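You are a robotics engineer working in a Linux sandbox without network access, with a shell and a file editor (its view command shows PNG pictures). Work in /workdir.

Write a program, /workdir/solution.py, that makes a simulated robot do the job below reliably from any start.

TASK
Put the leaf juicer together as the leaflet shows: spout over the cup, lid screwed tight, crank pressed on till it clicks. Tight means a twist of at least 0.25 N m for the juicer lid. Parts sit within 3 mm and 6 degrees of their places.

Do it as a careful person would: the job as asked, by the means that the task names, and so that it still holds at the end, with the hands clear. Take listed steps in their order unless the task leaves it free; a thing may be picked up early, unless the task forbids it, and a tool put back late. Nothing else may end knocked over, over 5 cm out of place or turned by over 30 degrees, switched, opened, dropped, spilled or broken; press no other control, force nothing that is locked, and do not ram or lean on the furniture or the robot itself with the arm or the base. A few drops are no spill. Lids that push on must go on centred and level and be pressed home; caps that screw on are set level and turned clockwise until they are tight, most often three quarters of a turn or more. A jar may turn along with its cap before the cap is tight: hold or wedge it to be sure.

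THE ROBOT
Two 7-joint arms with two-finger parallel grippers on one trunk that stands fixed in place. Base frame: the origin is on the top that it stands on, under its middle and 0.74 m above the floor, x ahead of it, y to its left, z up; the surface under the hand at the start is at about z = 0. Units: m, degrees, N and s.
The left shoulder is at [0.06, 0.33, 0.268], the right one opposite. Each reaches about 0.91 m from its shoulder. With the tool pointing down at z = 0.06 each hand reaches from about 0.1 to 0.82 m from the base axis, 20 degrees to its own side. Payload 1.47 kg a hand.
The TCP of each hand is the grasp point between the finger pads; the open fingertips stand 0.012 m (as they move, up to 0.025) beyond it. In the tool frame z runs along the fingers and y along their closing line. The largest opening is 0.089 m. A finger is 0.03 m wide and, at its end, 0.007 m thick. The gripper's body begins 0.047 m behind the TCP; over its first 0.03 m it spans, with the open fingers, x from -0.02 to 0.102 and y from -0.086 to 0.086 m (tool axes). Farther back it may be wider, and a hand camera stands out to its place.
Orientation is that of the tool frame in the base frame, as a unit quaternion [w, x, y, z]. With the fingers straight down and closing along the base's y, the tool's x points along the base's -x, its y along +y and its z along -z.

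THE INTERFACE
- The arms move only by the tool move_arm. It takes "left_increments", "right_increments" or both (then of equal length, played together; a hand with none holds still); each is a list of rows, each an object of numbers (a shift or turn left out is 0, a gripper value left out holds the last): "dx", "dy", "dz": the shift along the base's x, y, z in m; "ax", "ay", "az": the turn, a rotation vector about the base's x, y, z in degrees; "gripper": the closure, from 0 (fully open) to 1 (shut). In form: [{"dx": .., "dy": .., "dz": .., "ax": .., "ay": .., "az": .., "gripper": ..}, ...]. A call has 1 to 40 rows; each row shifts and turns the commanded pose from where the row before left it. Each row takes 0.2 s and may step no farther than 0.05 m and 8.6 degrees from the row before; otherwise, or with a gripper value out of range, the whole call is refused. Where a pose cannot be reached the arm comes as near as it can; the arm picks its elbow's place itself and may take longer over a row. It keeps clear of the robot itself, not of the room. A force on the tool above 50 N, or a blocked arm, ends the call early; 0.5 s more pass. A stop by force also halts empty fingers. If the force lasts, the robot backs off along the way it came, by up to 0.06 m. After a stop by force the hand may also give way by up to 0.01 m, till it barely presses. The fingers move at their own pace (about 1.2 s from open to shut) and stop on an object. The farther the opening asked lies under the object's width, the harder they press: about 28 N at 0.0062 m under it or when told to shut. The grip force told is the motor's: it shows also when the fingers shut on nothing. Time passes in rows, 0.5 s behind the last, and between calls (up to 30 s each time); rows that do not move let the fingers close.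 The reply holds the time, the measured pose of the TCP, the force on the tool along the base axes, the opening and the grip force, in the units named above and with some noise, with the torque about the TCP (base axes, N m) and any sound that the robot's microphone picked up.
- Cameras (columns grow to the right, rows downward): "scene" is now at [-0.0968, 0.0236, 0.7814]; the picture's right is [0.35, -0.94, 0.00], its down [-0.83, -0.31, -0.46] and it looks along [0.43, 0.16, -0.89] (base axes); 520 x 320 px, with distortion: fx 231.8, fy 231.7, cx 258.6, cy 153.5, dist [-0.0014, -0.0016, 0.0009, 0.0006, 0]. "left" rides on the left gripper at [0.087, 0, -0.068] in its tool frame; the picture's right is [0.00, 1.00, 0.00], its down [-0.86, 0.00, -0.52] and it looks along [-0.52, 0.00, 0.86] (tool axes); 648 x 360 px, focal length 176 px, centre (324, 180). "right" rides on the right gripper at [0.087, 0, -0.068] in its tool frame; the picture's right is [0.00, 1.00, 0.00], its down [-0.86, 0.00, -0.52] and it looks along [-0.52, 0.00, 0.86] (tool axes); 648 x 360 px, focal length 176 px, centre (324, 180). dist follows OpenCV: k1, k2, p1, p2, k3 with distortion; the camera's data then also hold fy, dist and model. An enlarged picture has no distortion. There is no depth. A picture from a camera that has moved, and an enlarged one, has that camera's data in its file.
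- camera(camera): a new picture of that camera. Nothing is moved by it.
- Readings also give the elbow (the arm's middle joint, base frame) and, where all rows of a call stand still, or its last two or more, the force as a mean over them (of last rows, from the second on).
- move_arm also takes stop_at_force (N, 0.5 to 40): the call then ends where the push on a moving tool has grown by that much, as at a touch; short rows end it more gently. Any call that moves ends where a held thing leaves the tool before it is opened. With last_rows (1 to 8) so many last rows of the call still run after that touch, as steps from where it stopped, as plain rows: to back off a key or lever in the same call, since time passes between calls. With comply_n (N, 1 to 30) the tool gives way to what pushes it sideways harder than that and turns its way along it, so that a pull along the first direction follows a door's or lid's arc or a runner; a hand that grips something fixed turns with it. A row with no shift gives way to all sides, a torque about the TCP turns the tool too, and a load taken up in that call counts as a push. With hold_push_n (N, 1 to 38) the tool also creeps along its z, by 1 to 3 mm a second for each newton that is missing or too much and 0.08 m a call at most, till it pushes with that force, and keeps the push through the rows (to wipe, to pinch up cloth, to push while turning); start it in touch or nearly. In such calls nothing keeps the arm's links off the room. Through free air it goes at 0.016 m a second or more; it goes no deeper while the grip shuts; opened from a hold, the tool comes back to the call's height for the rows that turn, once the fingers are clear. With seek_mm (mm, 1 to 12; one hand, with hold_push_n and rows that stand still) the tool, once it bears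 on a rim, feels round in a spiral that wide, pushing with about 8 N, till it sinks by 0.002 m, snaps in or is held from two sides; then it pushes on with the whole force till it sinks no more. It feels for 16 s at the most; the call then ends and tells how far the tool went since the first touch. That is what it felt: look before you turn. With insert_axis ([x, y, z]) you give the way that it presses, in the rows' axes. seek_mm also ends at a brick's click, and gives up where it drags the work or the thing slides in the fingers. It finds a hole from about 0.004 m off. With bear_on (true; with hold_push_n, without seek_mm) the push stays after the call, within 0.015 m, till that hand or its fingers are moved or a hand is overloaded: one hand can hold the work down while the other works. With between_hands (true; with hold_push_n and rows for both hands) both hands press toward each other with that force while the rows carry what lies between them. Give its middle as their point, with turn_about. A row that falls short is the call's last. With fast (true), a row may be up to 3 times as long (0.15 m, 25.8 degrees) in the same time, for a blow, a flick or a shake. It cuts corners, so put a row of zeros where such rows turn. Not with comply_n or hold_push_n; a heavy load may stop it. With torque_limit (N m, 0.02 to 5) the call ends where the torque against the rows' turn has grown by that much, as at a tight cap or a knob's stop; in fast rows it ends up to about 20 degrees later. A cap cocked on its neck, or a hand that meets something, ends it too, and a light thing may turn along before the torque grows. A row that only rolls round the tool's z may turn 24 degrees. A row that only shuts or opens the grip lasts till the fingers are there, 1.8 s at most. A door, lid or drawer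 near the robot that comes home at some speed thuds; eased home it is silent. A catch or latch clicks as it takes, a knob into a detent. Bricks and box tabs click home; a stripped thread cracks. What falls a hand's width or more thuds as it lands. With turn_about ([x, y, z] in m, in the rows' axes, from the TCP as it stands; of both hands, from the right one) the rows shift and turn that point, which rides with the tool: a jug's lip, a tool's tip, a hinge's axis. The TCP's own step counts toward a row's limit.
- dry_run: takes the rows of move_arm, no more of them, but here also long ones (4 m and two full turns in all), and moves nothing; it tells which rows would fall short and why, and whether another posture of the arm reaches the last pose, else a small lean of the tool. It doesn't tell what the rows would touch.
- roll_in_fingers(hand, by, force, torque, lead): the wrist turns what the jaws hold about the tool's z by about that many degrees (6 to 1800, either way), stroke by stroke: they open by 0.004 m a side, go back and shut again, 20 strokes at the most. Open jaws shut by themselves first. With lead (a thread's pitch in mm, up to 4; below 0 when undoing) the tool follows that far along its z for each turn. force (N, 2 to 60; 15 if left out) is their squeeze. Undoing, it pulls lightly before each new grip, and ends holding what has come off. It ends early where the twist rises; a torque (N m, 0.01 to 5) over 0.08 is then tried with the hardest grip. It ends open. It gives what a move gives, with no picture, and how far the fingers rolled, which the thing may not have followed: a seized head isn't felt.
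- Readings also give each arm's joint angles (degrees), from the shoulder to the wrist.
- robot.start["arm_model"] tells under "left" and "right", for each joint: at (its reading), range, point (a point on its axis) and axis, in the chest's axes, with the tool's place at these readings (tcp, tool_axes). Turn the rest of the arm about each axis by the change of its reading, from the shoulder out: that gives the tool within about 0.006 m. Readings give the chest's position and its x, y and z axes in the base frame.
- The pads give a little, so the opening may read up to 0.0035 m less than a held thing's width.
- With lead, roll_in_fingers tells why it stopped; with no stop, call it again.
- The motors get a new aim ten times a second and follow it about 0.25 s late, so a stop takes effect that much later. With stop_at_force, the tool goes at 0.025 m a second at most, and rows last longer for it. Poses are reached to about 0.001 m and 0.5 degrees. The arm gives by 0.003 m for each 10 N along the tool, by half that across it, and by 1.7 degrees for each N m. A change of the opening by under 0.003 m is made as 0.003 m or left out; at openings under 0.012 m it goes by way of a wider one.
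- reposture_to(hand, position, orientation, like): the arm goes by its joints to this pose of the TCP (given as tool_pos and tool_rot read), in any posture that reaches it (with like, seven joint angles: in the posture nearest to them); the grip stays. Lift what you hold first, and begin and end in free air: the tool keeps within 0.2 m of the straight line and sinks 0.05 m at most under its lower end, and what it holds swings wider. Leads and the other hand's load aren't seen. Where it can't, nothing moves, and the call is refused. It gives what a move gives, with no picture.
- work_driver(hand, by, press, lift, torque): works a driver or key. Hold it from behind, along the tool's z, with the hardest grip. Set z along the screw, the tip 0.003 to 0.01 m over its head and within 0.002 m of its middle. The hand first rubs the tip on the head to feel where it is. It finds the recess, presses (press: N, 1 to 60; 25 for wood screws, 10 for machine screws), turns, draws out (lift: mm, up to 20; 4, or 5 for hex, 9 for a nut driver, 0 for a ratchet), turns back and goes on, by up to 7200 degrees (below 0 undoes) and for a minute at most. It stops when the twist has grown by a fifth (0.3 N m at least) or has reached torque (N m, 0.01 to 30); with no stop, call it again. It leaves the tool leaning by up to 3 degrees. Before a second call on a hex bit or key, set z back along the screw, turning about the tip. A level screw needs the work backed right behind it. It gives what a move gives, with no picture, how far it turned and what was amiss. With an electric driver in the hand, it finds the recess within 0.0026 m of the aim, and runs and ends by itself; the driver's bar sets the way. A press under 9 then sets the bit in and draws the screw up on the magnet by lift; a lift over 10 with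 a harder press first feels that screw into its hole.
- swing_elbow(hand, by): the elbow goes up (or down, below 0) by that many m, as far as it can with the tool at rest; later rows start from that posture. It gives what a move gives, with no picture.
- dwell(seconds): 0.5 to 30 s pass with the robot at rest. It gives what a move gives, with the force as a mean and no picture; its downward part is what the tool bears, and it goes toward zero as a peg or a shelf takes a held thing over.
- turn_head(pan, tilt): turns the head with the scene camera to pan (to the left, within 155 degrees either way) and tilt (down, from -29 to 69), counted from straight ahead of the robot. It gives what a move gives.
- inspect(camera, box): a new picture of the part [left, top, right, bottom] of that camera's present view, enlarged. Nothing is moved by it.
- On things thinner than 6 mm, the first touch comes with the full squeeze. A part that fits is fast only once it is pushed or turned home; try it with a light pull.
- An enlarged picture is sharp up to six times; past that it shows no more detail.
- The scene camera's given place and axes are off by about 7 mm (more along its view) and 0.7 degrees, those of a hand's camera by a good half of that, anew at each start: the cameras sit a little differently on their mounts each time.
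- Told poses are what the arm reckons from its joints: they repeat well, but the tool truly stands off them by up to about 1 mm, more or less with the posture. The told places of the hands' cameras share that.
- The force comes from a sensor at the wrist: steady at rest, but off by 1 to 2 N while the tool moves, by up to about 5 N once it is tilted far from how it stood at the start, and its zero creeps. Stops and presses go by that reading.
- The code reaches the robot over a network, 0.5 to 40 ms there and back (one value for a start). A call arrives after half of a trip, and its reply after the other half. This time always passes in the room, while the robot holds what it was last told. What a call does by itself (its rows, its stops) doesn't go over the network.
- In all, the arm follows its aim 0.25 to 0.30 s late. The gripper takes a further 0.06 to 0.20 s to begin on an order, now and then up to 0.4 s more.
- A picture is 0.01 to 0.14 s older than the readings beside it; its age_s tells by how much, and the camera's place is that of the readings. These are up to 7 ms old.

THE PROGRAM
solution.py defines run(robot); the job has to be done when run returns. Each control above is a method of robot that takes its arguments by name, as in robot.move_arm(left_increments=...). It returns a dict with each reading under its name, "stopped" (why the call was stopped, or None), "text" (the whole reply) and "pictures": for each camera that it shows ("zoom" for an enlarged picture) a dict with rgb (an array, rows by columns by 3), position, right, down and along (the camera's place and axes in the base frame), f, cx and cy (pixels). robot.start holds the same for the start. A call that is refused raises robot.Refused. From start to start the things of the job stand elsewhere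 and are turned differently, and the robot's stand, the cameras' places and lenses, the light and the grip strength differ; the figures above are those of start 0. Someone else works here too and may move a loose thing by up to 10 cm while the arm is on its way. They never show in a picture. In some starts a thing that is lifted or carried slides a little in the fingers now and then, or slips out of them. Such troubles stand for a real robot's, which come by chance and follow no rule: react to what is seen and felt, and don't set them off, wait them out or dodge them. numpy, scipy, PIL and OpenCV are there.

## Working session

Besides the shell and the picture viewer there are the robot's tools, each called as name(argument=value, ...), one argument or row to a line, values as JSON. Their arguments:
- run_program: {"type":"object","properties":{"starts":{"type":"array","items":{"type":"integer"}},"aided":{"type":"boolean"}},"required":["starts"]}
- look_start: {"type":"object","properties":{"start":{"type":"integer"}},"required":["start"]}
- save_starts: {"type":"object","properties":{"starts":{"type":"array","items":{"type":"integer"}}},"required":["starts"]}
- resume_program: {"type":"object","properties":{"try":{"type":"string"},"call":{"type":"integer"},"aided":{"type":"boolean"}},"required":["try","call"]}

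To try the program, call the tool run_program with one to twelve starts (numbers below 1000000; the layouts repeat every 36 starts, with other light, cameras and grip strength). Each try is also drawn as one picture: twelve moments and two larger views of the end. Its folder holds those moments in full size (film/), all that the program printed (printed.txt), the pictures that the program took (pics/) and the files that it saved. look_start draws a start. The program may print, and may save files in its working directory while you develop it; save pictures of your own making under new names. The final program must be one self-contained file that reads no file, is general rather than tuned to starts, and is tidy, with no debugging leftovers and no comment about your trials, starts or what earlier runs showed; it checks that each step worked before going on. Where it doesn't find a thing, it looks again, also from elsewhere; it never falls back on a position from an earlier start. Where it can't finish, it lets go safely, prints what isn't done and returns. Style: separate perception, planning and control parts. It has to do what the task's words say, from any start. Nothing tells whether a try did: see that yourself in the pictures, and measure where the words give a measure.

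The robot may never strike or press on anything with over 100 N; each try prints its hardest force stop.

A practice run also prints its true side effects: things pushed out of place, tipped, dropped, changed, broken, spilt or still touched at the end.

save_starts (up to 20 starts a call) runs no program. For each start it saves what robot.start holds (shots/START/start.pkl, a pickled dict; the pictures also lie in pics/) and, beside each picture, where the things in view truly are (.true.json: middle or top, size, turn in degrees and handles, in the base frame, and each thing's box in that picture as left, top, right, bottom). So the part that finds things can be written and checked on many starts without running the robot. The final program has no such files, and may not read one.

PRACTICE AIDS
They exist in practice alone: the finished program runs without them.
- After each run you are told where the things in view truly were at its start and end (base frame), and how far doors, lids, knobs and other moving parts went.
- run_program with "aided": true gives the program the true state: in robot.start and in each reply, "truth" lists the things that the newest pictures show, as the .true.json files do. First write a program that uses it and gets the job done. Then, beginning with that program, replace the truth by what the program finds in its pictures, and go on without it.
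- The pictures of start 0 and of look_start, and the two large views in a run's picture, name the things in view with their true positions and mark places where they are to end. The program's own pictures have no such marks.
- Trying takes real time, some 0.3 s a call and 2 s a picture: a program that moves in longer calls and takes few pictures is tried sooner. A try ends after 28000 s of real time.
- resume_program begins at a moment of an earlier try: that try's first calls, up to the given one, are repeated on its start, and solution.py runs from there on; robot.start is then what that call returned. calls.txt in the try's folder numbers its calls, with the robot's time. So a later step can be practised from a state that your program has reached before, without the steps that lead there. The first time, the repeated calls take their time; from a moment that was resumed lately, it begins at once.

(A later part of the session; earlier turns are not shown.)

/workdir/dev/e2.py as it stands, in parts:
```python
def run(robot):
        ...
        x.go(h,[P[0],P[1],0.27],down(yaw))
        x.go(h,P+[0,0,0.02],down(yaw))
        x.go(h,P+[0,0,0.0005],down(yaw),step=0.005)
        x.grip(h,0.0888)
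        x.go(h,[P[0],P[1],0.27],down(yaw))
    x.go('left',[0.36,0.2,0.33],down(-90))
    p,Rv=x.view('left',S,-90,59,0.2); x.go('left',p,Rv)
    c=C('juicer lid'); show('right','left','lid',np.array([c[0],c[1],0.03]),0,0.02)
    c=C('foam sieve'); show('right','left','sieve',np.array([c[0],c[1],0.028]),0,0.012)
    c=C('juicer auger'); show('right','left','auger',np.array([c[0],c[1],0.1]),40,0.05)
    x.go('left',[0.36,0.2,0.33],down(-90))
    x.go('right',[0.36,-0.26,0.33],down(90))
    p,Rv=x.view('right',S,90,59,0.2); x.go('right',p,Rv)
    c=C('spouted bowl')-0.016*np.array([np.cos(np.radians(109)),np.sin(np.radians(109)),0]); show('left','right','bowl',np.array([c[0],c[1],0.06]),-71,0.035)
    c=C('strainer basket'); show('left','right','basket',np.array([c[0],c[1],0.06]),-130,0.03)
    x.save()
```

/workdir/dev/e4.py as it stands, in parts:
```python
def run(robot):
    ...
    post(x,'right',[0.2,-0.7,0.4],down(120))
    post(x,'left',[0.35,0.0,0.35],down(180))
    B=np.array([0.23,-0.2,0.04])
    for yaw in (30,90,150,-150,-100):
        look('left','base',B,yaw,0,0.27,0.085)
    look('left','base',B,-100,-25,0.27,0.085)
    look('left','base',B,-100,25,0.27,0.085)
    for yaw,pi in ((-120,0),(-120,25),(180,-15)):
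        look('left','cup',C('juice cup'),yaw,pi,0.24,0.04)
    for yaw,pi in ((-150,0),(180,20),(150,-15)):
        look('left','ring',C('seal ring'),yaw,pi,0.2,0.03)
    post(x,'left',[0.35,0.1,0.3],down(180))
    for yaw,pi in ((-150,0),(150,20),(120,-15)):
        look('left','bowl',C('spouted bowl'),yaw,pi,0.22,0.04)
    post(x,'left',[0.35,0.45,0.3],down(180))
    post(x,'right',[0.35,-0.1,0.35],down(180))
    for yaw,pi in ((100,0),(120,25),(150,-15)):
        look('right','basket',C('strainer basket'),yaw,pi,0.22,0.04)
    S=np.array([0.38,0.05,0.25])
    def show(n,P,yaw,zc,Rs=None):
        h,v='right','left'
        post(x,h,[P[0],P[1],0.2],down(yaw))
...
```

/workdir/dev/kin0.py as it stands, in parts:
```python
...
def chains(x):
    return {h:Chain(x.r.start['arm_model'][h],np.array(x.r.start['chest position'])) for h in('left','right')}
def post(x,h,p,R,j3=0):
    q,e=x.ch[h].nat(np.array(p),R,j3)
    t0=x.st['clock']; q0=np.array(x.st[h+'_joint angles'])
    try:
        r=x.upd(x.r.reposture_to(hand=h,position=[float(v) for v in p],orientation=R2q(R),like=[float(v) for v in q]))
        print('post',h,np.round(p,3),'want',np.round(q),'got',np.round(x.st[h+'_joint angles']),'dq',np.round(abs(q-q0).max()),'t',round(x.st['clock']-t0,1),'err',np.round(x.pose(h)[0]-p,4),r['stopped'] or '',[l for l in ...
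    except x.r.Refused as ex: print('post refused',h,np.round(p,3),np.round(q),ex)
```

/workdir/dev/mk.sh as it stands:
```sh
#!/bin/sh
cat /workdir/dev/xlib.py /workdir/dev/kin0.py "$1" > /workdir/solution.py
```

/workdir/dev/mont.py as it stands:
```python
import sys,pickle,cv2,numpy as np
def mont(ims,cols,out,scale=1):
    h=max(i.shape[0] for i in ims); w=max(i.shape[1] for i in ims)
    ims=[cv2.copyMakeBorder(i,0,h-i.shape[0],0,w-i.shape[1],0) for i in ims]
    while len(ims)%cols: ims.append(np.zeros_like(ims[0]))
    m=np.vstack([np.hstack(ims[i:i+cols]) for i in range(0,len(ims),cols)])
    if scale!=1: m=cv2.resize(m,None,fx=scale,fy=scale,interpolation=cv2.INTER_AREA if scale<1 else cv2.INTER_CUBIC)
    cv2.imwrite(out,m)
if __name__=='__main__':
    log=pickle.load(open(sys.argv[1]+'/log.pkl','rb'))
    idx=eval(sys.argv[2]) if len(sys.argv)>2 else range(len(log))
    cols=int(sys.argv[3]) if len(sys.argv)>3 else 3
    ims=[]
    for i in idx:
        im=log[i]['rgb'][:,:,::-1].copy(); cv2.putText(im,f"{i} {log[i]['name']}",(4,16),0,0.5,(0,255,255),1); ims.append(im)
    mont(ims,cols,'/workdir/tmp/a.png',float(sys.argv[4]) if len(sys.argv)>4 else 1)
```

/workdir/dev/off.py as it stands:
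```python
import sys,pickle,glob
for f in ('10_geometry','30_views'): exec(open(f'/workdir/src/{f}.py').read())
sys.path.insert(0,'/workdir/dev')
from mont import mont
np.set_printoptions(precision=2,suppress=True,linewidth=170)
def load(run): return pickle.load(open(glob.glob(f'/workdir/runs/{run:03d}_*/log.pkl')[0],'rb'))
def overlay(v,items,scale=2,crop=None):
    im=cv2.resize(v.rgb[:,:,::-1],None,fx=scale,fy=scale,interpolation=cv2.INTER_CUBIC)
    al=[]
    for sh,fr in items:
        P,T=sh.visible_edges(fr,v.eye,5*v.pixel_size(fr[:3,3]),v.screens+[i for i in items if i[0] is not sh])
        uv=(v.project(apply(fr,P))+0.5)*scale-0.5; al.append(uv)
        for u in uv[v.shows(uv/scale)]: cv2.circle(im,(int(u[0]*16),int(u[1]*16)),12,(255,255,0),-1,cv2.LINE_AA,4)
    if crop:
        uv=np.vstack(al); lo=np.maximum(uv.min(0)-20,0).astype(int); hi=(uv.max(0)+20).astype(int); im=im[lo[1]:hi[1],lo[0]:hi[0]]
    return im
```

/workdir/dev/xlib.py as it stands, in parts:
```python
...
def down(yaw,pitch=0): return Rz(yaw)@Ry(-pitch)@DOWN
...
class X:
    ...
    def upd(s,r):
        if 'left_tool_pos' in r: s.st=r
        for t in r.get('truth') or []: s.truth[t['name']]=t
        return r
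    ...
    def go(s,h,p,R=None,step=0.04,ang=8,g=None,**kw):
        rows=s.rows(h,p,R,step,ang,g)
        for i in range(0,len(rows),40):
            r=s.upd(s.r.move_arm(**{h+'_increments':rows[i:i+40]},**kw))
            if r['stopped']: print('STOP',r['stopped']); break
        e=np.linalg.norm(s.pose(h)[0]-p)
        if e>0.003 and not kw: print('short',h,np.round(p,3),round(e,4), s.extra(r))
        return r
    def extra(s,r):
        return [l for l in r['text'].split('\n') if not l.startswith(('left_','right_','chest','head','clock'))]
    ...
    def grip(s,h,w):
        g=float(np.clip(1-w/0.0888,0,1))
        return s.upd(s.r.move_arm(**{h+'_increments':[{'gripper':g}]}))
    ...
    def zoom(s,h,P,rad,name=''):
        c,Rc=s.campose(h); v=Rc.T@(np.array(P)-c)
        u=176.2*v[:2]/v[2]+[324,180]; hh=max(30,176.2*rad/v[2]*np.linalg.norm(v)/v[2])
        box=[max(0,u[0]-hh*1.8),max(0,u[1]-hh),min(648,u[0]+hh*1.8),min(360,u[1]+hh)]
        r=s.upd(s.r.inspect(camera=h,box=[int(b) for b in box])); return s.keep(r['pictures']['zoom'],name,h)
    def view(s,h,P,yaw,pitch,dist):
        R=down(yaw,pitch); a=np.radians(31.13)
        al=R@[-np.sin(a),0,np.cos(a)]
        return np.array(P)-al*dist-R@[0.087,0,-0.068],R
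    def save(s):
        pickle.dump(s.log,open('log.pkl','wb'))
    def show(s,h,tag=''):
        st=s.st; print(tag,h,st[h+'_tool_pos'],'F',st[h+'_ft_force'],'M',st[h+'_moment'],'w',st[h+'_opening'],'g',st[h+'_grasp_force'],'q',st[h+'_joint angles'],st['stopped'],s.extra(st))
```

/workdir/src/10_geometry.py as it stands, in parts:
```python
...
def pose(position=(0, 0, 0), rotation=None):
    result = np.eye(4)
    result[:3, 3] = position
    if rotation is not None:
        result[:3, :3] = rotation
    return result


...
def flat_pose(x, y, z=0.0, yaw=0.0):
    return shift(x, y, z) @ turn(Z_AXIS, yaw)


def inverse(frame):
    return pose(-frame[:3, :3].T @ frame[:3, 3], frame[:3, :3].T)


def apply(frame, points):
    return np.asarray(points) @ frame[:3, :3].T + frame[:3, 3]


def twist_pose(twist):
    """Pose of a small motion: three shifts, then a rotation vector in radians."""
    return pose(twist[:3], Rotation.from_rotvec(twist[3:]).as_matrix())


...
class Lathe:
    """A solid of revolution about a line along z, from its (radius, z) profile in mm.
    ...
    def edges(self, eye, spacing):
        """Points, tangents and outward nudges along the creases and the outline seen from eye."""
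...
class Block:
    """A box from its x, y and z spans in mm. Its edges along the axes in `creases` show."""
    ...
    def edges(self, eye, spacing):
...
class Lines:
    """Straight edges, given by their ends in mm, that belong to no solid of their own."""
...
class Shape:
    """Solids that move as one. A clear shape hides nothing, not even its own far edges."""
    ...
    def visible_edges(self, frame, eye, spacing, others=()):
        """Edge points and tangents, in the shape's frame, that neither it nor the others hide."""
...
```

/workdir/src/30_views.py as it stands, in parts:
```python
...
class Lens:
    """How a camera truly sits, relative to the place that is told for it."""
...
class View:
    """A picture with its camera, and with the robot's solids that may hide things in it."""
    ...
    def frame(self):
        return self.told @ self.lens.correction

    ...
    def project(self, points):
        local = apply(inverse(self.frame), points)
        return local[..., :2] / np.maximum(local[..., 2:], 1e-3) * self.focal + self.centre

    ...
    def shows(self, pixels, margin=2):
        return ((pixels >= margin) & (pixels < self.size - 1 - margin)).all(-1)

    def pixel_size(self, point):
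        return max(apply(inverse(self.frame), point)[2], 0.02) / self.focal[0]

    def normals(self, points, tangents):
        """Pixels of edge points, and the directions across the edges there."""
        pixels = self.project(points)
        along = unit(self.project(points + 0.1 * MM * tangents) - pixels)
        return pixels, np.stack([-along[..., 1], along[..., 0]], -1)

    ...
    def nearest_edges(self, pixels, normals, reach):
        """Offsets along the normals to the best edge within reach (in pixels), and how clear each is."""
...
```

```bash
cd /workdir; cat >> dev/off.py <<'E'
from scipy.optimize import least_squares
def dimfit(build,par,free,reaches=(8,5,3,2,2),verbose=True):
    """build(par)->list of (view,shape,frame[,others]); sets lens corrections. free: {name:sigma}"""
    par=dict(par); names=list(free); p0=np.array([par[n] for n in names],float); sig=np.array([free[n] for n in names],float)
    from scipy.spatial import cKDTree
    def alledges(v,sh,fr,sp):
        P,T,_=map(np.vstack,zip(*[pc for s in sh.drawn for pc in s.edges(apply(inverse(fr),v.eye),sp)]))
        return apply(fr,P),T@fr[:3,:3].T
    for reach in reaches:
        obs=[]
        for it in build(par):
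            v,sh,fr=it[:3]; sp=5*v.pixel_size(fr[:3,3])
            P,T=sh.visible_edges(fr,v.eye,sp,list(v.screens)+list(it[3:]))
            P=apply(fr,P);T=T@fr[:3,:3].T
            uv,n=v.normals(P,T); ok=v.shows(uv,4); P,T,uv,n=P[ok],T[ok],uv[ok],n[ok]
            d,cl=v.nearest_edges(uv,n,reach); obs.append((P,T,uv,n,d,cl,sp,fr))
        def disp(p):
            out=[]
            for it,(P,T,uv,n,d,cl,sp,fr0) in zip(build(p),obs):
                v,sh,fr=it[:3]; Q,U=alledges(v,sh,fr,sp)
                P2=apply(fr@inverse(fr0),P)
                k=cKDTree(np.c_[Q,0.003*abs(U)]).query(np.c_[P2,0.003*abs(T)])[1]
                Q=Q[k]+U[k]*((P2-Q[k])*U[k]).sum(1,keepdims=True)
                out.append(((v.project(Q)-uv)*n).sum(1))
            return np.concatenate(out)
        J=np.array([disp({**par,nm:par[nm]+0.02})/0.02 for nm in names]).T
        d=np.concatenate([o[4] for o in obs]); cl=np.concatenate([o[5] for o in obs])
        x=np.zeros(len(names)); cur=np.array([par[n] for n in names])
        for k in range(15):
            r=d-J@x; c=max(reach*0.7**k,0.8); w=cl/(1+(r/c)**2)**2
            H=J.T@(J*w[:,None])*0.1+np.diag(1/sig**2)
            x=np.linalg.solve(H,J.T@(w*d)*0.1+(p0-cur)/sig**2)
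        for n_,xx in zip(names,x): par[n_]+=xx
    build(par); sd=np.sqrt(np.diag(np.linalg.inv(H)))
    if verbose:
        print('inl',np.mean((abs(r)<0.8)&(cl>0.5)).round(2),'  '.join(f'{n}={par[n]:.2f}({s:.2f})' for n,s in zip(names,sd)))
    return par
def corr(p,k='c'): return twist_pose(np.array([p[f'{k}{i}'] for i in range(6)])*0.001)
E
cat > tmp/f1.py <<'E'
exec(open('/workdir/dev/off.py').read())
L=load(8); lens=Lens()
V=[View(p,lens) for p in L]
def sq(a,z): return [(a,a,z),(-a,a,z),(-a,-a,z),(a,-a,z),(a,a,z)]
def base(p):
    o,i,h,f,t=p['o'],p['i'],p['h'],p['f'],p['t']
    sc=[Lathe([(p['sr'],t),(p['sr2'],p['sh']),(0,p['sh'])],at=(x,y)) for x in (p['s0'],p['s1']) for y in (p['sy'],-p['sy'])]
    return Shape(Block((p['x0'],p['x1']),(-p['py'],p['py']),(0,t),'xy'),Block((-o,o),(-o,o),(t,f),''),
      *[Block((-o,o),(s*i,s*o),(f,h),'') for s in(1,-1)],*[Block((s*i,s*o),(-o,o),(f,h),'') for s in(1,-1)],
      Lathe([(p['ro'],t),(p['ro'],p['rh']),(p['ri'],p['rh']),(p['ri'],t)],at=(p['rx'],0)),*sc,
      lines=Lines(sq(o,h),sq(i,h),sq(i,f),sq(o,t),*[[(a*o,b*o,t),(a*o,b*o,h)] for a in(1,-1) for b in(1,-1)]))
def ring(p): return Shape(Lathe([(p['Ro'],0),(p['Ro'],p['Rh']),(p['Ri'],p['Rh']),(p['Ri'],0),(p['Ro'],0)]))
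def cup(p): return Shape(Lathe([(0,0),(p['Cb'],0),(p['Co'],p['Ch']),(p['Ci'],p['Ch']),(p['Ci'],p['Cf']),(0,p['Cf'])]),clear=True)
def bowl(p): return Shape(Lathe([(0,p['Bb']),(p['Bo'],p['Bb']),(p['Bo'],p['Bh']),(p['Bi'],p['Bh']),(p['Bi'],p['Bf']),(0,p['Bf'])]))
def build(p):
    lens.correction=corr(p)
    F=flat_pose(p['bx']*MM,p['by']*MM,0,p['byaw']); B=base(p)
    out=[(V[i],B,F) for i in (0,2,3,4,6)]
    out+=[(V[i],ring(p),flat_pose(p['Rx']*MM,p['Ry']*MM)) for i in (10,11,12)]
    if p.get('more'):
        out+=[(V[i],cup(p),flat_pose(p['Cx']*MM,p['Cy']*MM)) for i in (2,4,6,7,8)]
        out+=[(V[i],bowl(p),flat_pose(p['Bx']*MM,p['By']*MM)) for i in (13,14,15)]
    return out
par=dict(c0=0,c1=-3,c2=0,c3=0,c4=0,c5=0,bx=237,by=-175,byaw=-90,o=26,i=18.5,h=90,f=80,t=12,x0=-58,x1=112,py=48,s0=-48,s1=102,sy=38,sr=4.5,sr2=3,sh=14,ro=30,ri=27,rh=16,rx=66,Ro=26,Ri=23,Rh=10,Rx=117,Ry=-28,
 Cb=26,Co=26,Ci=24,Ch=52,Cf=3,Cx=119,Cy=-211,Bb=10,Bo=25.5,Bi=22.5,Bh=70,Bf=14,Bx=312.2,By=150)
if __name__=='__main__':
  mont([overlay(v,[(s,f)],1) for v,s,f in build(par)],3,'/workdir/tmp/a.png')
E
python3 tmp/f1.py
```

```text
(no output)
```

View /workdir/tmp/a.png

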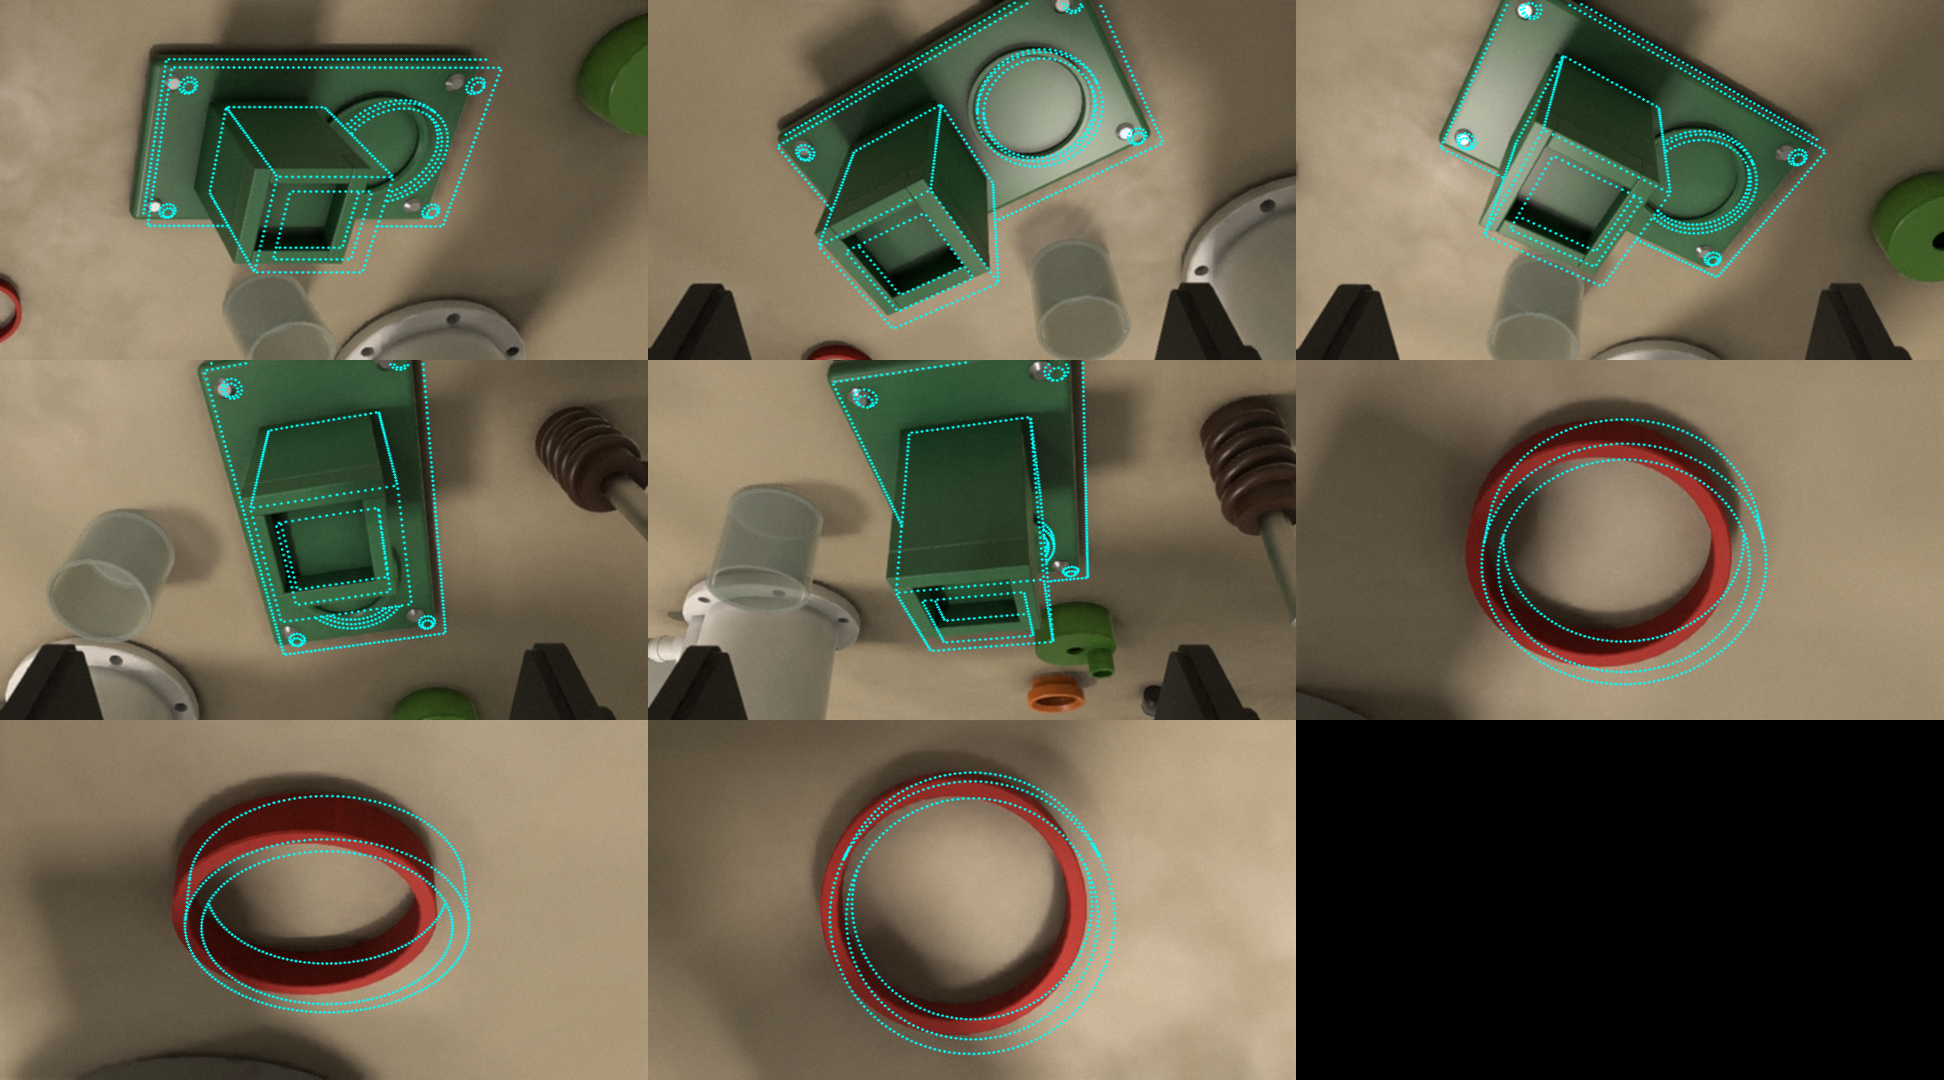

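```bash
cd /workdir; cat > tmp/f1b.py <<'E'
exec(open('/workdir/tmp/f1.py').read().split("if __name__")[0])
par.update(c0=4.8,c1=-3,c2=-10,c3=-5,c4=0,c5=0)
cam={f'c{i}':8 for i in range(6)}
posef=dict(bx=5,by=5,byaw=3,Rx=.5,Ry=.5)
par=dimfit(build,par,{**cam,**posef},(15,12,8))
dims={k:3 for k in 'o i h f t x0 x1 py s0 s1 sy ro ri rh rx Ro Ri Rh'.split()}
par=dimfit(build,par,{**cam,**posef,**dims},(8,5,3,2))
par['more']=1
d2={k:2 for k in 'Cb Co Ci Ch Cf Cx Cy Bo Bi Bh Bx By Bf Bb sr sr2 sh'.split()}
par=dimfit(build,par,d2,(8,5,3))
par=dimfit(build,par,{**cam,**posef,**dims,**d2},(3,2,2))
pickle.dump(par,open('/workdir/tmp/par1.pkl','wb'))
b=build(par)
mont([overlay(v,[(s,f)],1) for v,s,f in [b[i] for i in (0,1,4,5,11,12,13,14,15)]],3,'/workdir/tmp/a.png')
E
time python3 tmp/f1b.py
```

```text
inl 0.41 c0=5.16(0.20)  c1=-2.65(0.31)  c2=-12.97(0.19)  c3=-11.44(1.30)  c4=-2.73(0.78)  c5=-7.19(1.37)  bx=237.46(0.12)  by=-174.37(0.12)  byaw=-89.34(0.11)  Rx=115.77(0.08)  Ry=-28.32(0.08)
inl 0.72 c0=5.07(0.26)  c1=-1.19(0.30)  c2=-12.13(0.56)  c3=-3.46(1.23)  c4=-2.14(1.03)  c5=0.46(1.15)  bx=236.93(0.09)  by=-174.99(0.11)  byaw=-90.00(0.10)  Rx=115.75(0.07)  Ry=-28.38(0.07)  o=26.85(0.08)  i=18.83(0.12)  h=88.48(0.21)  f=77.34(0.36)  t=10.93(0.28)  x0=-59.67(0.24)  x1=112.26(0.28)  py=49.55(0.15)  s0=-48.37(0.27)  s1=103.30(0.33)  sy=38.15(0.18)  ro=30.16(0.16)  ri=27.25(0.18)  rh=12.96(0.39)  rx=66.68(0.23)  Ro=26.07(0.08)  Ri=22.75(0.07)  Rh=9.17(0.11)
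inl 0.6 Cb=25.93(0.11)  Co=25.78(0.10)  Ci=24.30(0.09)  Ch=51.61(0.13)  Cf=1.60(0.23)  Cx=118.04(0.12)  Cy=-211.01(0.16)  Bo=26.01(0.05)  Bi=22.73(0.08)  Bh=68.97(0.12)  Bx=311.40(0.07)  By=149.80(0.05)  Bf=17.05(0.33)  Bb=11.50(0.37)  sr=4.47(0.20)  sr2=3.02(0.17)  sh=13.59(0.36)
inl 0.61 c0=5.23(0.13)  c1=-1.13(0.18)  c2=-12.30(0.25)  c3=-2.93(0.70)  c4=-2.79(0.51)  c5=0.75(0.65)  bx=236.92(0.08)  by=-174.95(0.09)  byaw=-90.04(0.08)  Rx=115.78(0.06)  Ry=-28.40(0.06)  o=26.88(0.07)  i=18.87(0.12)  h=88.34(0.17)  f=77.19(0.33)  t=10.74(0.13)  x0=-59.79(0.22)  x1=112.32(0.24)  py=49.68(0.12)  s0=-48.28(0.24)  s1=103.57(0.32)  sy=38.24(0.17)  ro=30.16(0.16)  ri=27.29(0.17)  rh=12.53(0.34)  rx=66.80(0.20)  Ro=26.10(0.05)  Ri=22.76(0.05)  Rh=9.11(0.10)  Cb=25.90(0.11)  Co=25.84(0.10)  Ci=24.33(0.09)  Ch=51.45(0.14)  Cf=1.31(0.22)  Cx=117.92(0.13)  Cy=-211.13(0.18)  Bo=26.06(0.06)  Bi=22.74(0.08)  Bh=68.79(0.16)  Bx=311.41(0.07)  By=149.78(0.07)  Bf=16.96(0.36)  Bb=11.52(0.37)  sr=4.59(0.06)  sr2=3.06(0.17)  sh=13.24(0.40)
real	0m5.380s
user	0m6.575s
sys	0m0.108s
```

View /workdir/tmp/a.png

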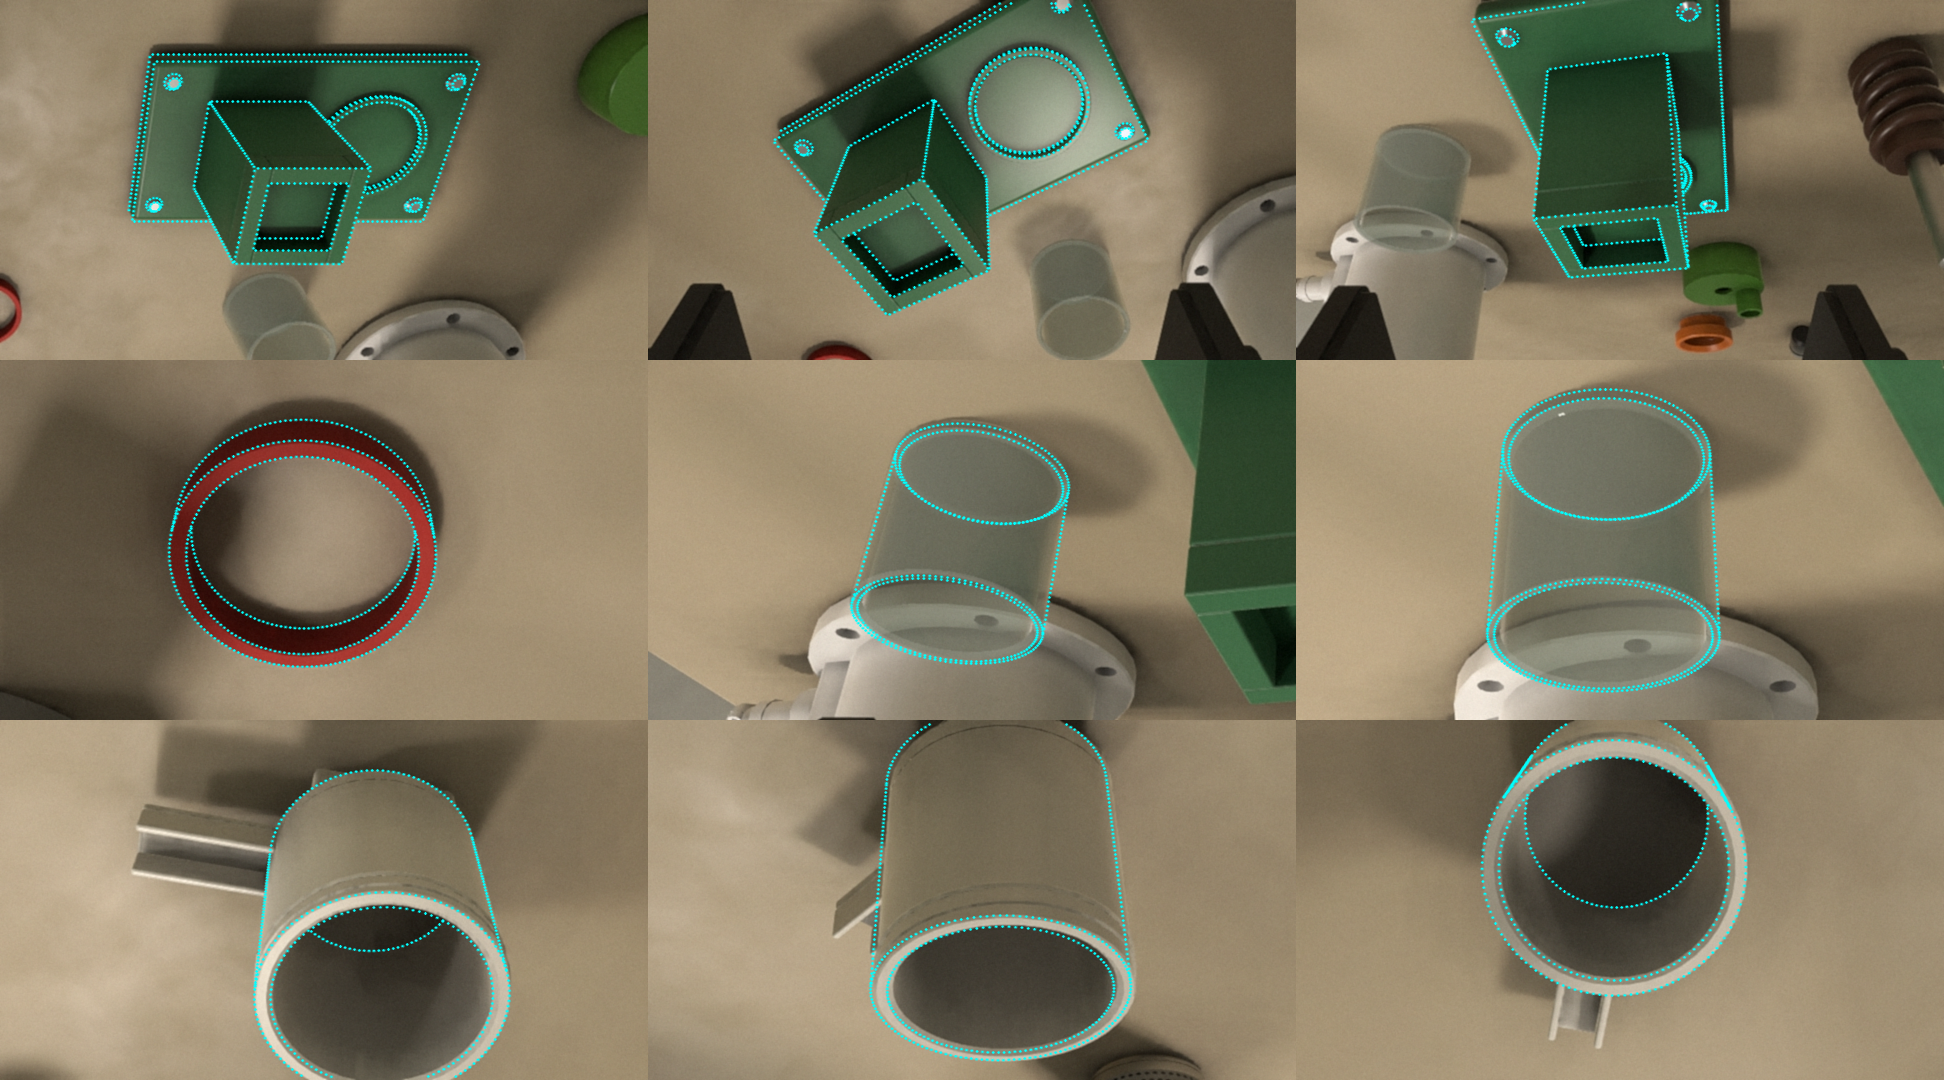

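```bash
cd /workdir; cat > dev/e5.py <<'E'
def run(robot):
    x=X(robot); x.ch=chains(x)
    T=dict(x.truth)
    def C(n): return np.array(T[n]['centre'])
    def tip(w): return 0.012-0.04204+np.sqrt(0.055**2-(w/2-0.0089)**2)
    def tr(n): print('   truth',n,x.truth[n]['centre'],x.truth[n]['yaw'],x.truth[n]['tilt'])
    def exact(h,p,R):
        x.go(h,p,R); x.go(h,p,R)
    def pick(h,n,P,ztip,w,yaw,ask=0):
        post(x,h,[P[0],P[1],0.2],down(yaw))
        x.grip(h,min(0.0888,w+0.02))
        exact(h,[P[0],P[1],ztip+tip(w)],down(yaw))
        x.grip(h,ask); x.show(h,'pick '+n); z=x.pose(h)[0][2]
        x.go(h,[P[0],P[1],0.2],down(yaw))
        x.zoom(h,np.array([P[0],P[1],0.2-z+T[n]['centre'][2]]),0.04,n+' own')
        return z
    def put(h,n,P,zb,z0,yaw,w,above,v=None,zt=0.26):
        post(x,h,[P[0],P[1],zt],down(yaw))
        exact(h,[P[0],P[1],z0+zb+above],down(yaw))
        x.zoom(h,np.array([P[0],P[1],zb+above+0.01]),0.045,n+' above')
        if v: x.zoom(v,np.array([P[0],P[1],zb+above+0.01]),0.045,n+' above')
        x.go(h,[P[0],P[1],z0+zb-0.006],down(yaw),step=0.004,stop_at_force=4); x.show(h,'put '+n)
        print('   bottom at',x.pose(h)[0][2]-z0)
        x.grip(h,w+0.012)
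        x.go(h,[P[0],P[1],zt],down(yaw))
        x.zoom(h,np.array([P[0],P[1],zb+0.03]),0.045,n+' after'); tr(n)
        if v: x.zoom(v,np.array([P[0],P[1],zb+0.03]),0.045,n+' after')
    BL=np.array([0.2369,-0.175]); CL=BL+[0,-0.067]; dl=np.array([-0.001,0,0])
    post(x,'right',[0.2,-0.7,0.4],down(120))
    post(x,'left',[0.35,0.0,0.35],down(180))
    z=pick('left','juice cup',C('juice cup')+dl,0.03,0.052,150)
    put('left','juice cup',CL,0.012,z,90,0.052,0.01)
    post(x,'left',[0.35,0.1,0.35],down(180))
    post(x,'right',[0.3,-0.5,0.3],down(120))
    z=pick('right','foam sieve',C('foam sieve'),0.013,0.054,120)
    put('right','foam sieve',CL+[0.001,0],0.050,z,-90,0.054,0.02)
    p,Rv=x.view('right',[0.237,-0.175,0.15],90,40,0.25); post(x,'right',p,Rv)
    c=C('spouted bowl')-0.016*np.array([np.cos(np.radians(109)),np.sin(np.radians(109)),0])
    z=pick('left','spouted bowl',c+dl,0.048,0.052,109+20)
    put('left','spouted bowl',BL,0.078,z,-90+20,0.052,0.02,'right')
    x.save()
E
dev/mk.sh dev/e5.py
```

```text
(no output)
```

run_program(
  starts=[27],
  aided=true,
)

```text
start 27: the program ran to its end; ended at 66 s after 52 calls; force stops 0; side effects: none; picture: runs/009_start27/film.png
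truly, at the start (base frame, m): juice cup middle [0.119, -0.211, 0.026], turned -173.0 degrees; foam sieve middle [0.259, -0.511, 0.012], turned 41.0 degrees; spouted bowl middle [0.307, 0.165, 0.035], turned 109.0 degrees; strainer basket middle [0.142, 0.182, 0.031], turned -19.0 degrees; seal ring middle [0.117, -0.028, 0.005], turned -15.0 degrees; juicer auger middle [0.365, -0.186, 0.053], turned 19.0 degrees; juicer lid middle [0.281, -0.382, 0.022], turned 159.0 degrees; juicer crank middle [0.387, -0.562, 0.011], turned -179.0 degrees; juicer leaflet middle [0.631, -0.216, 0.133], turned -79.0 degrees
truly, at the end (base frame, m): juice cup middle [0.119, -0.211, 0.026], turned -173.0 degrees; foam sieve middle [0.238, -0.241, 0.024], turned -167.0 degrees; spouted bowl middle [0.238, -0.19, 0.113], turned -90.0 degrees; strainer basket middle [0.142, 0.182, 0.031], turned -19.0 degrees; seal ring middle [0.117, -0.028, 0.005], turned -15.0 degrees; juicer auger middle [0.365, -0.186, 0.053], turned 19.0 degrees; juicer lid middle [0.281, -0.382, 0.022], turned 159.0 degrees; juicer crank middle [0.387, -0.562, 0.011], turned -179.0 degrees; juicer leaflet middle [0.631, -0.216, 0.133], turned -79.0 degrees
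137.  -0.  79.  25.] got [-36. -37.   0. 138.   0.  79.  25.] dq 34.0 t 1.4 err [ 0.0001  0.0004 -0.0005]  []
post right [ 0.259 -0.511  0.2  ] want [-42. -40.   0. 156.  -0.  64.  18.] got [-42. -40.  -1. 156.  -0.  64.  18.] dq 18.0 t 1.1 err [-0.0002  0.0001 -0.0003]  []
pick foam sieve right [0.2588, -0.5106, 0.035] F [-0.1, 0.1, 0.2] M [-0.02, -0.01, 0.0] w 0.0528 g 26.9 q [-41.0, -13.2, -1.5, 169.9, -0.9, 22.9, 18.6] None ["right joints allow a turn about the tool's z of: [190.0, -240.0]"]
post right [ 0.238 -0.242  0.26 ] want [ 26. -59.   0. 155.  -0.  85. -64.] got [ 26. -59.   0. 155.   0.  85. -64.] dq 82.0 t 2.3 err [-0.0003  0.0007 -0.0002]  []
put foam sieve right [0.2379, -0.2424, 0.0778] F [-0.2, -0.2, -0.6] M [0.03, -0.02, 0.01] w 0.0528 g 27.0 q [26.6, -46.7, -0.5, 180.8, -0.5, 46.0, -63.4] None ["right joints allow a turn about the tool's z of: [120.0, -160.0]"]
   bottom at 0.04279999999999999
   truth foam sieve [0.238, -0.241, 0.024] -167.0 0
post right [ 0.237 -0.301  0.235] want [-38. -52.   0. 160.  31.  98.  49.] got [-37. -52.  -1. 160.  31.  97.  50.] dq 112.0 t 3.0 err [-0.0002  0.0003  0.0002]  []
post left [0.311 0.15  0.2  ] want [ 36. -30.   0. 150.  -0.  61. -15.] got [ 35. -31.   1. 150.   0.  61. -15.] dq 54.0 t 1.8 err [-0.0003 -0.0003  0.0004]  []
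pick spouted bowl left [0.3115, 0.1501, 0.0711] F [0.1, -0.1, 0.3] M [0.01, 0.01, 0.01] w 0.0516 g 27.2 q [34.5, -13.4, 1.3, 161.0, 0.3, 32.1, -15.5] None ["left joints allow a turn about the tool's z of: [170.0, -240.0]"]
post left [ 0.237 -0.175  0.26 ] want [  71.   12.    0.   97.    0.   71. -179.] got [  50.   12.   23.   97.   -5.   71. -176.] dq 163.0 t 3.8 err [-0.0008  0.0003 -0.0003]  []
STOP stopped in row 7 (left hand): the force on the tool changed by as much as was asked; the commanded pose now lies on the row's line, as far along as the tool got
put spouted bowl left [0.2378, -0.1755, 0.1489] F [-0.1, 0.1, 1.0] M [0.0, 0.02, 0.02] w 0.0516 g 27.1 q [50.0, 18.3, 22.6, 108.6, -8.4, 54.6, -173.6] stopped in row 7 (left hand): the force on the tool changed by as much as was asked; the commanded pose now lies on the row's line, as far along as the tool got ["left joints allow a turn about the tool's z of: [0.0, -90.0]", "stopped in row 7 (left hand): the force on the tool changed by as much as was asked; the commanded pose now lies on the row's line, as far along as the tool got"]
   bottom at 0.07780000000000001
   truth spouted bowl [0.238, -0.19, 0.113] -90.0 0
```

```bash
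cd /workdir; head -12 runs/009_start27/printed.txt | cut -c1-260; python3 dev/mont.py runs/009_start27 "range(len(log))" 4 0.7
```

```text
post right [ 0.2 -0.7  0.4] want [-69. -14.   0. 104.  -0.  91.  -9.] got [-69. -14.  -1. 104.   0.  91.  -9.] dq 155.0 t 3.8 err [-0.0004 -0.0002  0.0004]  []
post left [0.35 0.   0.35] want [ 49.  -8.   0. 105.   0.  82.  49.] got [ 45.  -8.   3. 105.   0.  82.  48.] dq 177.0 t 4.2 err [-0.0001  0.0005  0.0002]  []
post refused left [ 0.118 -0.211  0.2  ] [ 84.  15.   0. 102.   0.  62.  54.] it found no way there; nothing moved
short left [ 0.118 -0.211  0.052] 0.057 ['left hand out of reach, approached as far as the arm can: row 10 (row 10: the arm would meet the other arm; short by 0.018 m and 1.0 degrees)', "left joints allow a turn about the tool's z of: [80.0, -120.0]"]
short left [ 0.118 -0.211  0.052] 0.0573 ['left hand out of reach, approached as far as the arm can: row 1 (row 1: the arm would meet the other arm; short by 0.028 m and 2.0 degrees)', "left joints allow a turn about the tool's z of: [80.0, -120.0]"]
pick juice cup left [0.1491, -0.183, 0.0914] F [0.1, 0.0, 0.0] M [0.0, 0.01, 0.0] w 0.0 g 22.6 q [64.9, 20.5, 16.2, 115.3, -8.0, 45.2, 60.0] None ["left joints allow a turn about the tool's z of: [80.0, -120.0]"]
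short left [ 0.118 -0.211  0.2  ] 0.1153 ['left hand out of reach, approached as far as the arm can: row 1 (row 1: the arm would meet the other arm; short by 0.038 m and 1.0 degrees)', "left joints allow a turn about the tool's z of: [20.0, -120.0]"]
post left [ 0.237 -0.242  0.26 ] want [ 73.  25.   0.  78.   0.  77. -17.] got [ 71.  25.   2.  79.  -1.  76. -17.] dq 77.0 t 2.3 err [0.0002 0.0003 0.0006]  []
put juice cup left [0.2369, -0.2417, 0.0965] F [0.0, 0.0, 0.2] M [-0.01, 0.0, 0.01] w 0.0 g 22.7 q [70.1, 32.3, 3.3, 94.8, -2.3, 52.6, -15.7] None ["left joints allow a turn about the tool's z of: [190.0, -210.0]"]
   bottom at 0.005100000000000007
short left [ 0.237 -0.242  0.26 ] 0.0475 ['left hand out of reach, approached as far as the arm can: row 4 (row 4: the arm would meet the other arm; short by 0.015 m and 0.0 degrees)', "left joints allow a turn about the tool's z of: [20.0, 0.0]"]
   truth juice cup [0.119, -0.211, 0.026] -173.0 0
```

View /workdir/tmp/a.png

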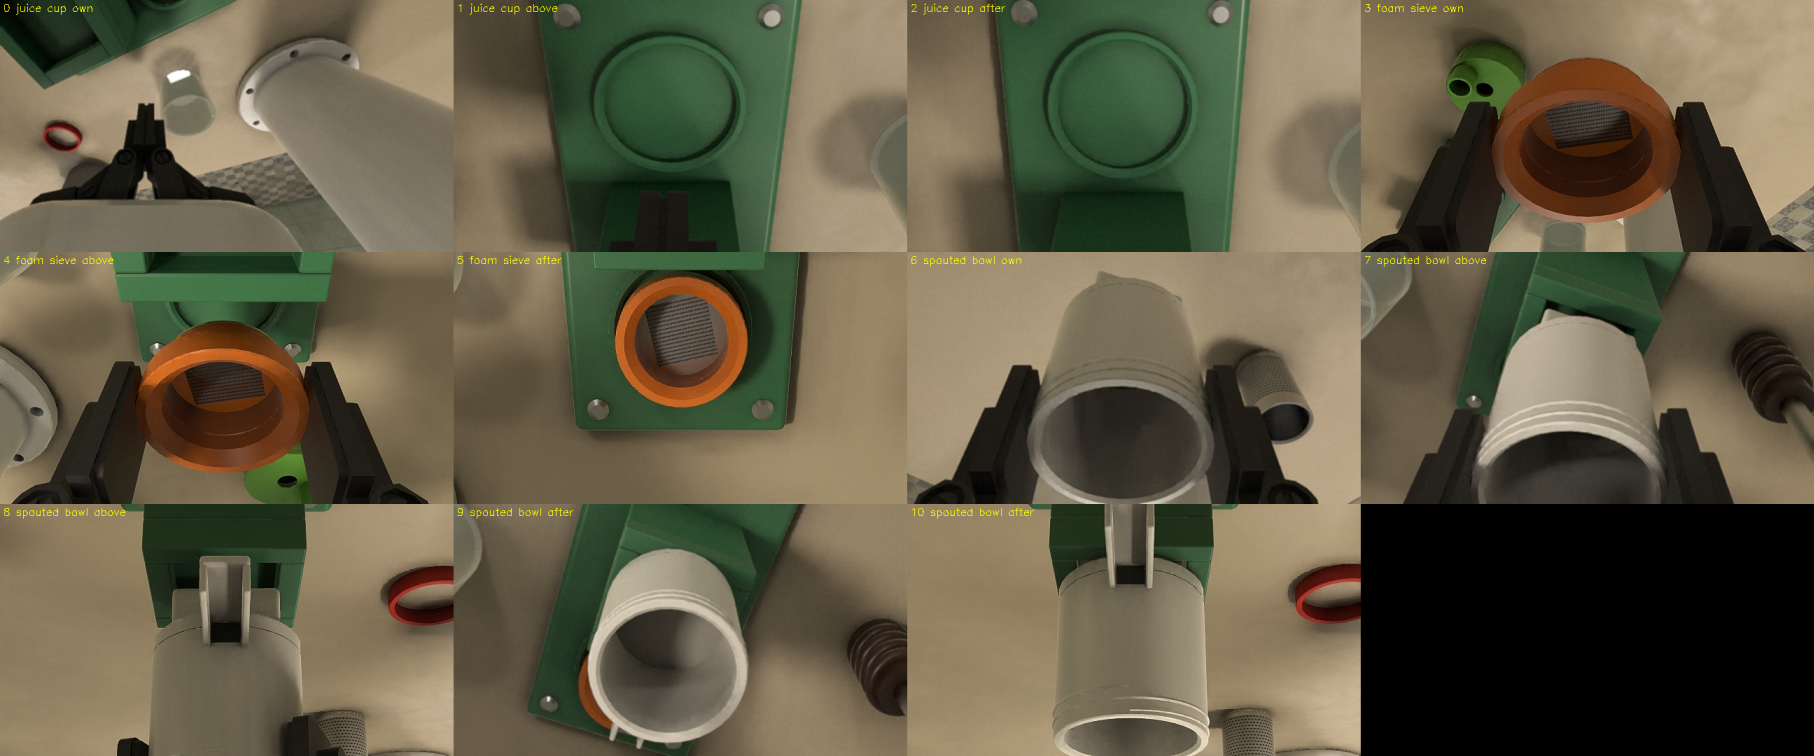

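```bash
cd /workdir; python3 - <<'E'
import pickle
d=pickle.load(open('/workdir/shots/27/start.pkl','rb'))
s=open('/workdir/dev/kin0.py').read()
s=s.replace("x.r.start['arm_model'][h],np.array(x.r.start['chest position'])","AM[h],np.array([0,0,0.268])")
s='AM='+repr(d['arm_model'])+'\n'+s
s+='''
def tip(w): return 0.012-0.04204+np.sqrt(0.055**2-(w/2-0.0089)**2)
class Job:
    def __init__(s,robot):
        s.x=X(robot); s.x.ch=chains(s.x); s.x.upd(robot.dwell(seconds=0.5)); s.x.upd(robot.camera(camera='scene'))
    def C(s,n): return np.array(s.x.truth[n]['centre'])
    def tr(s,n): t=s.x.truth[n]; print('   truth',n,t['centre'],t['yaw'],t['tilt'],{k:v for k,v in t.items() if k not in('centre','yaw','tilt','name','size')})
    def exact(s,h,p,R): s.x.go(h,p,R); s.x.go(h,p,R)
    def pick(s,h,n,P,ztip,w,yaw,ask=0):
        x=s.x; c=s.C(n)
        post(x,h,[P[0],P[1],0.2],down(yaw))
        x.grip(h,min(0.0888,w+0.02))
        s.exact(h,[P[0],P[1],ztip+tip(w)],down(yaw))
        x.grip(h,ask); x.show(h,'pick '+n); z=x.pose(h)[0][2]
        x.go(h,[P[0],P[1],0.2],down(yaw))
        x.zoom(h,np.array([P[0],P[1],0.2-z+c[2]]),0.04,n+' own')
        return z
    def put(s,h,n,P,zb,z0,yaw,w,above,v=None,zt=0.3,rel=True,f=4):
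        x=s.x
        p=x.pose(h)[0]; x.go(h,[p[0],p[1],zt])
        post(x,h,[P[0],P[1],zt],down(yaw))
        s.exact(h,[P[0],P[1],z0+zb+above],down(yaw))
        if v: x.zoom(v,np.array([P[0],P[1],zb+above+0.01]),0.045,n+' above')
        x.go(h,[P[0],P[1],z0+zb-0.006],down(yaw),step=0.004,stop_at_force=f); x.show(h,'put '+n)
        print('   bottom at',x.pose(h)[0][2]-z0)
        if not rel: return
        x.grip(h,w+0.012)
        x.go(h,[P[0],P[1],zt],down(yaw))
        x.zoom(h,np.array([P[0],P[1],zb+0.03]),0.045,n+' after'); s.tr(n)
        if v: x.zoom(v,np.array([P[0],P[1],zb+0.03]),0.045,n+' after')
'''
open('/workdir/dev/kin0.py','w').write(s)
s=open('/workdir/dev/xlib.py').read()
s=s.replace("st['stopped'],s.extra(st))","(st['stopped'] or '')[:60],[l for l in s.extra(st) if 'allow' not in l and not l.startswith('stopped')])")
open('/workdir/dev/xlib.py','w').write(s)
E
cat > dev/e6.py <<'E'
def run(robot):
    j=Job(robot); x=j.x
    BL=np.array([0.2369,-0.175]); dl=np.array([-0.001,0,0])
    post(x,'left',[0.35,0.05,0.3],down(180))
    B=np.array([0.238,-0.175]);
    # ring by left, basket by right
    post(x,'left',[0.35,0.45,0.3],down(180))
    post(x,'right',[0.33,-0.1,0.33],down(180))
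    z=j.pick('right','strainer basket',j.C('strainer basket'),0.050,0.044,150)
    j.put('right','strainer basket',B,0.094,z,180,0.044,0.06,zt=0.33)
    z=j.pick('right','seal ring',j.C('seal ring'),0.002,0.052,180,ask=0.050)
    j.put('right','seal ring',B,0.148,z,180,0.052,0.015,zt=0.26)
    z=j.pick('right','juicer auger',j.C('juicer auger'),0.078,0.012,150)
    j.put('right','juicer auger',B,0.096,z,180,0.012,0.07,zt=0.33)
    p,Rv=x.view('left',[0.237,-0.175,0.17],-70,50,0.25); post(x,'left',p,Rv)
    x.zoom('left',[0.237,-0.175,0.17],0.05,'side')
    x.save()
E
dev/mk.sh dev/e6.py
```

```text
(no output)
```

resume_program(
  try="runs/009_start27",
  call=52,
  aided=true,
)

```text
refused: call: 1 to 51 in that try
```

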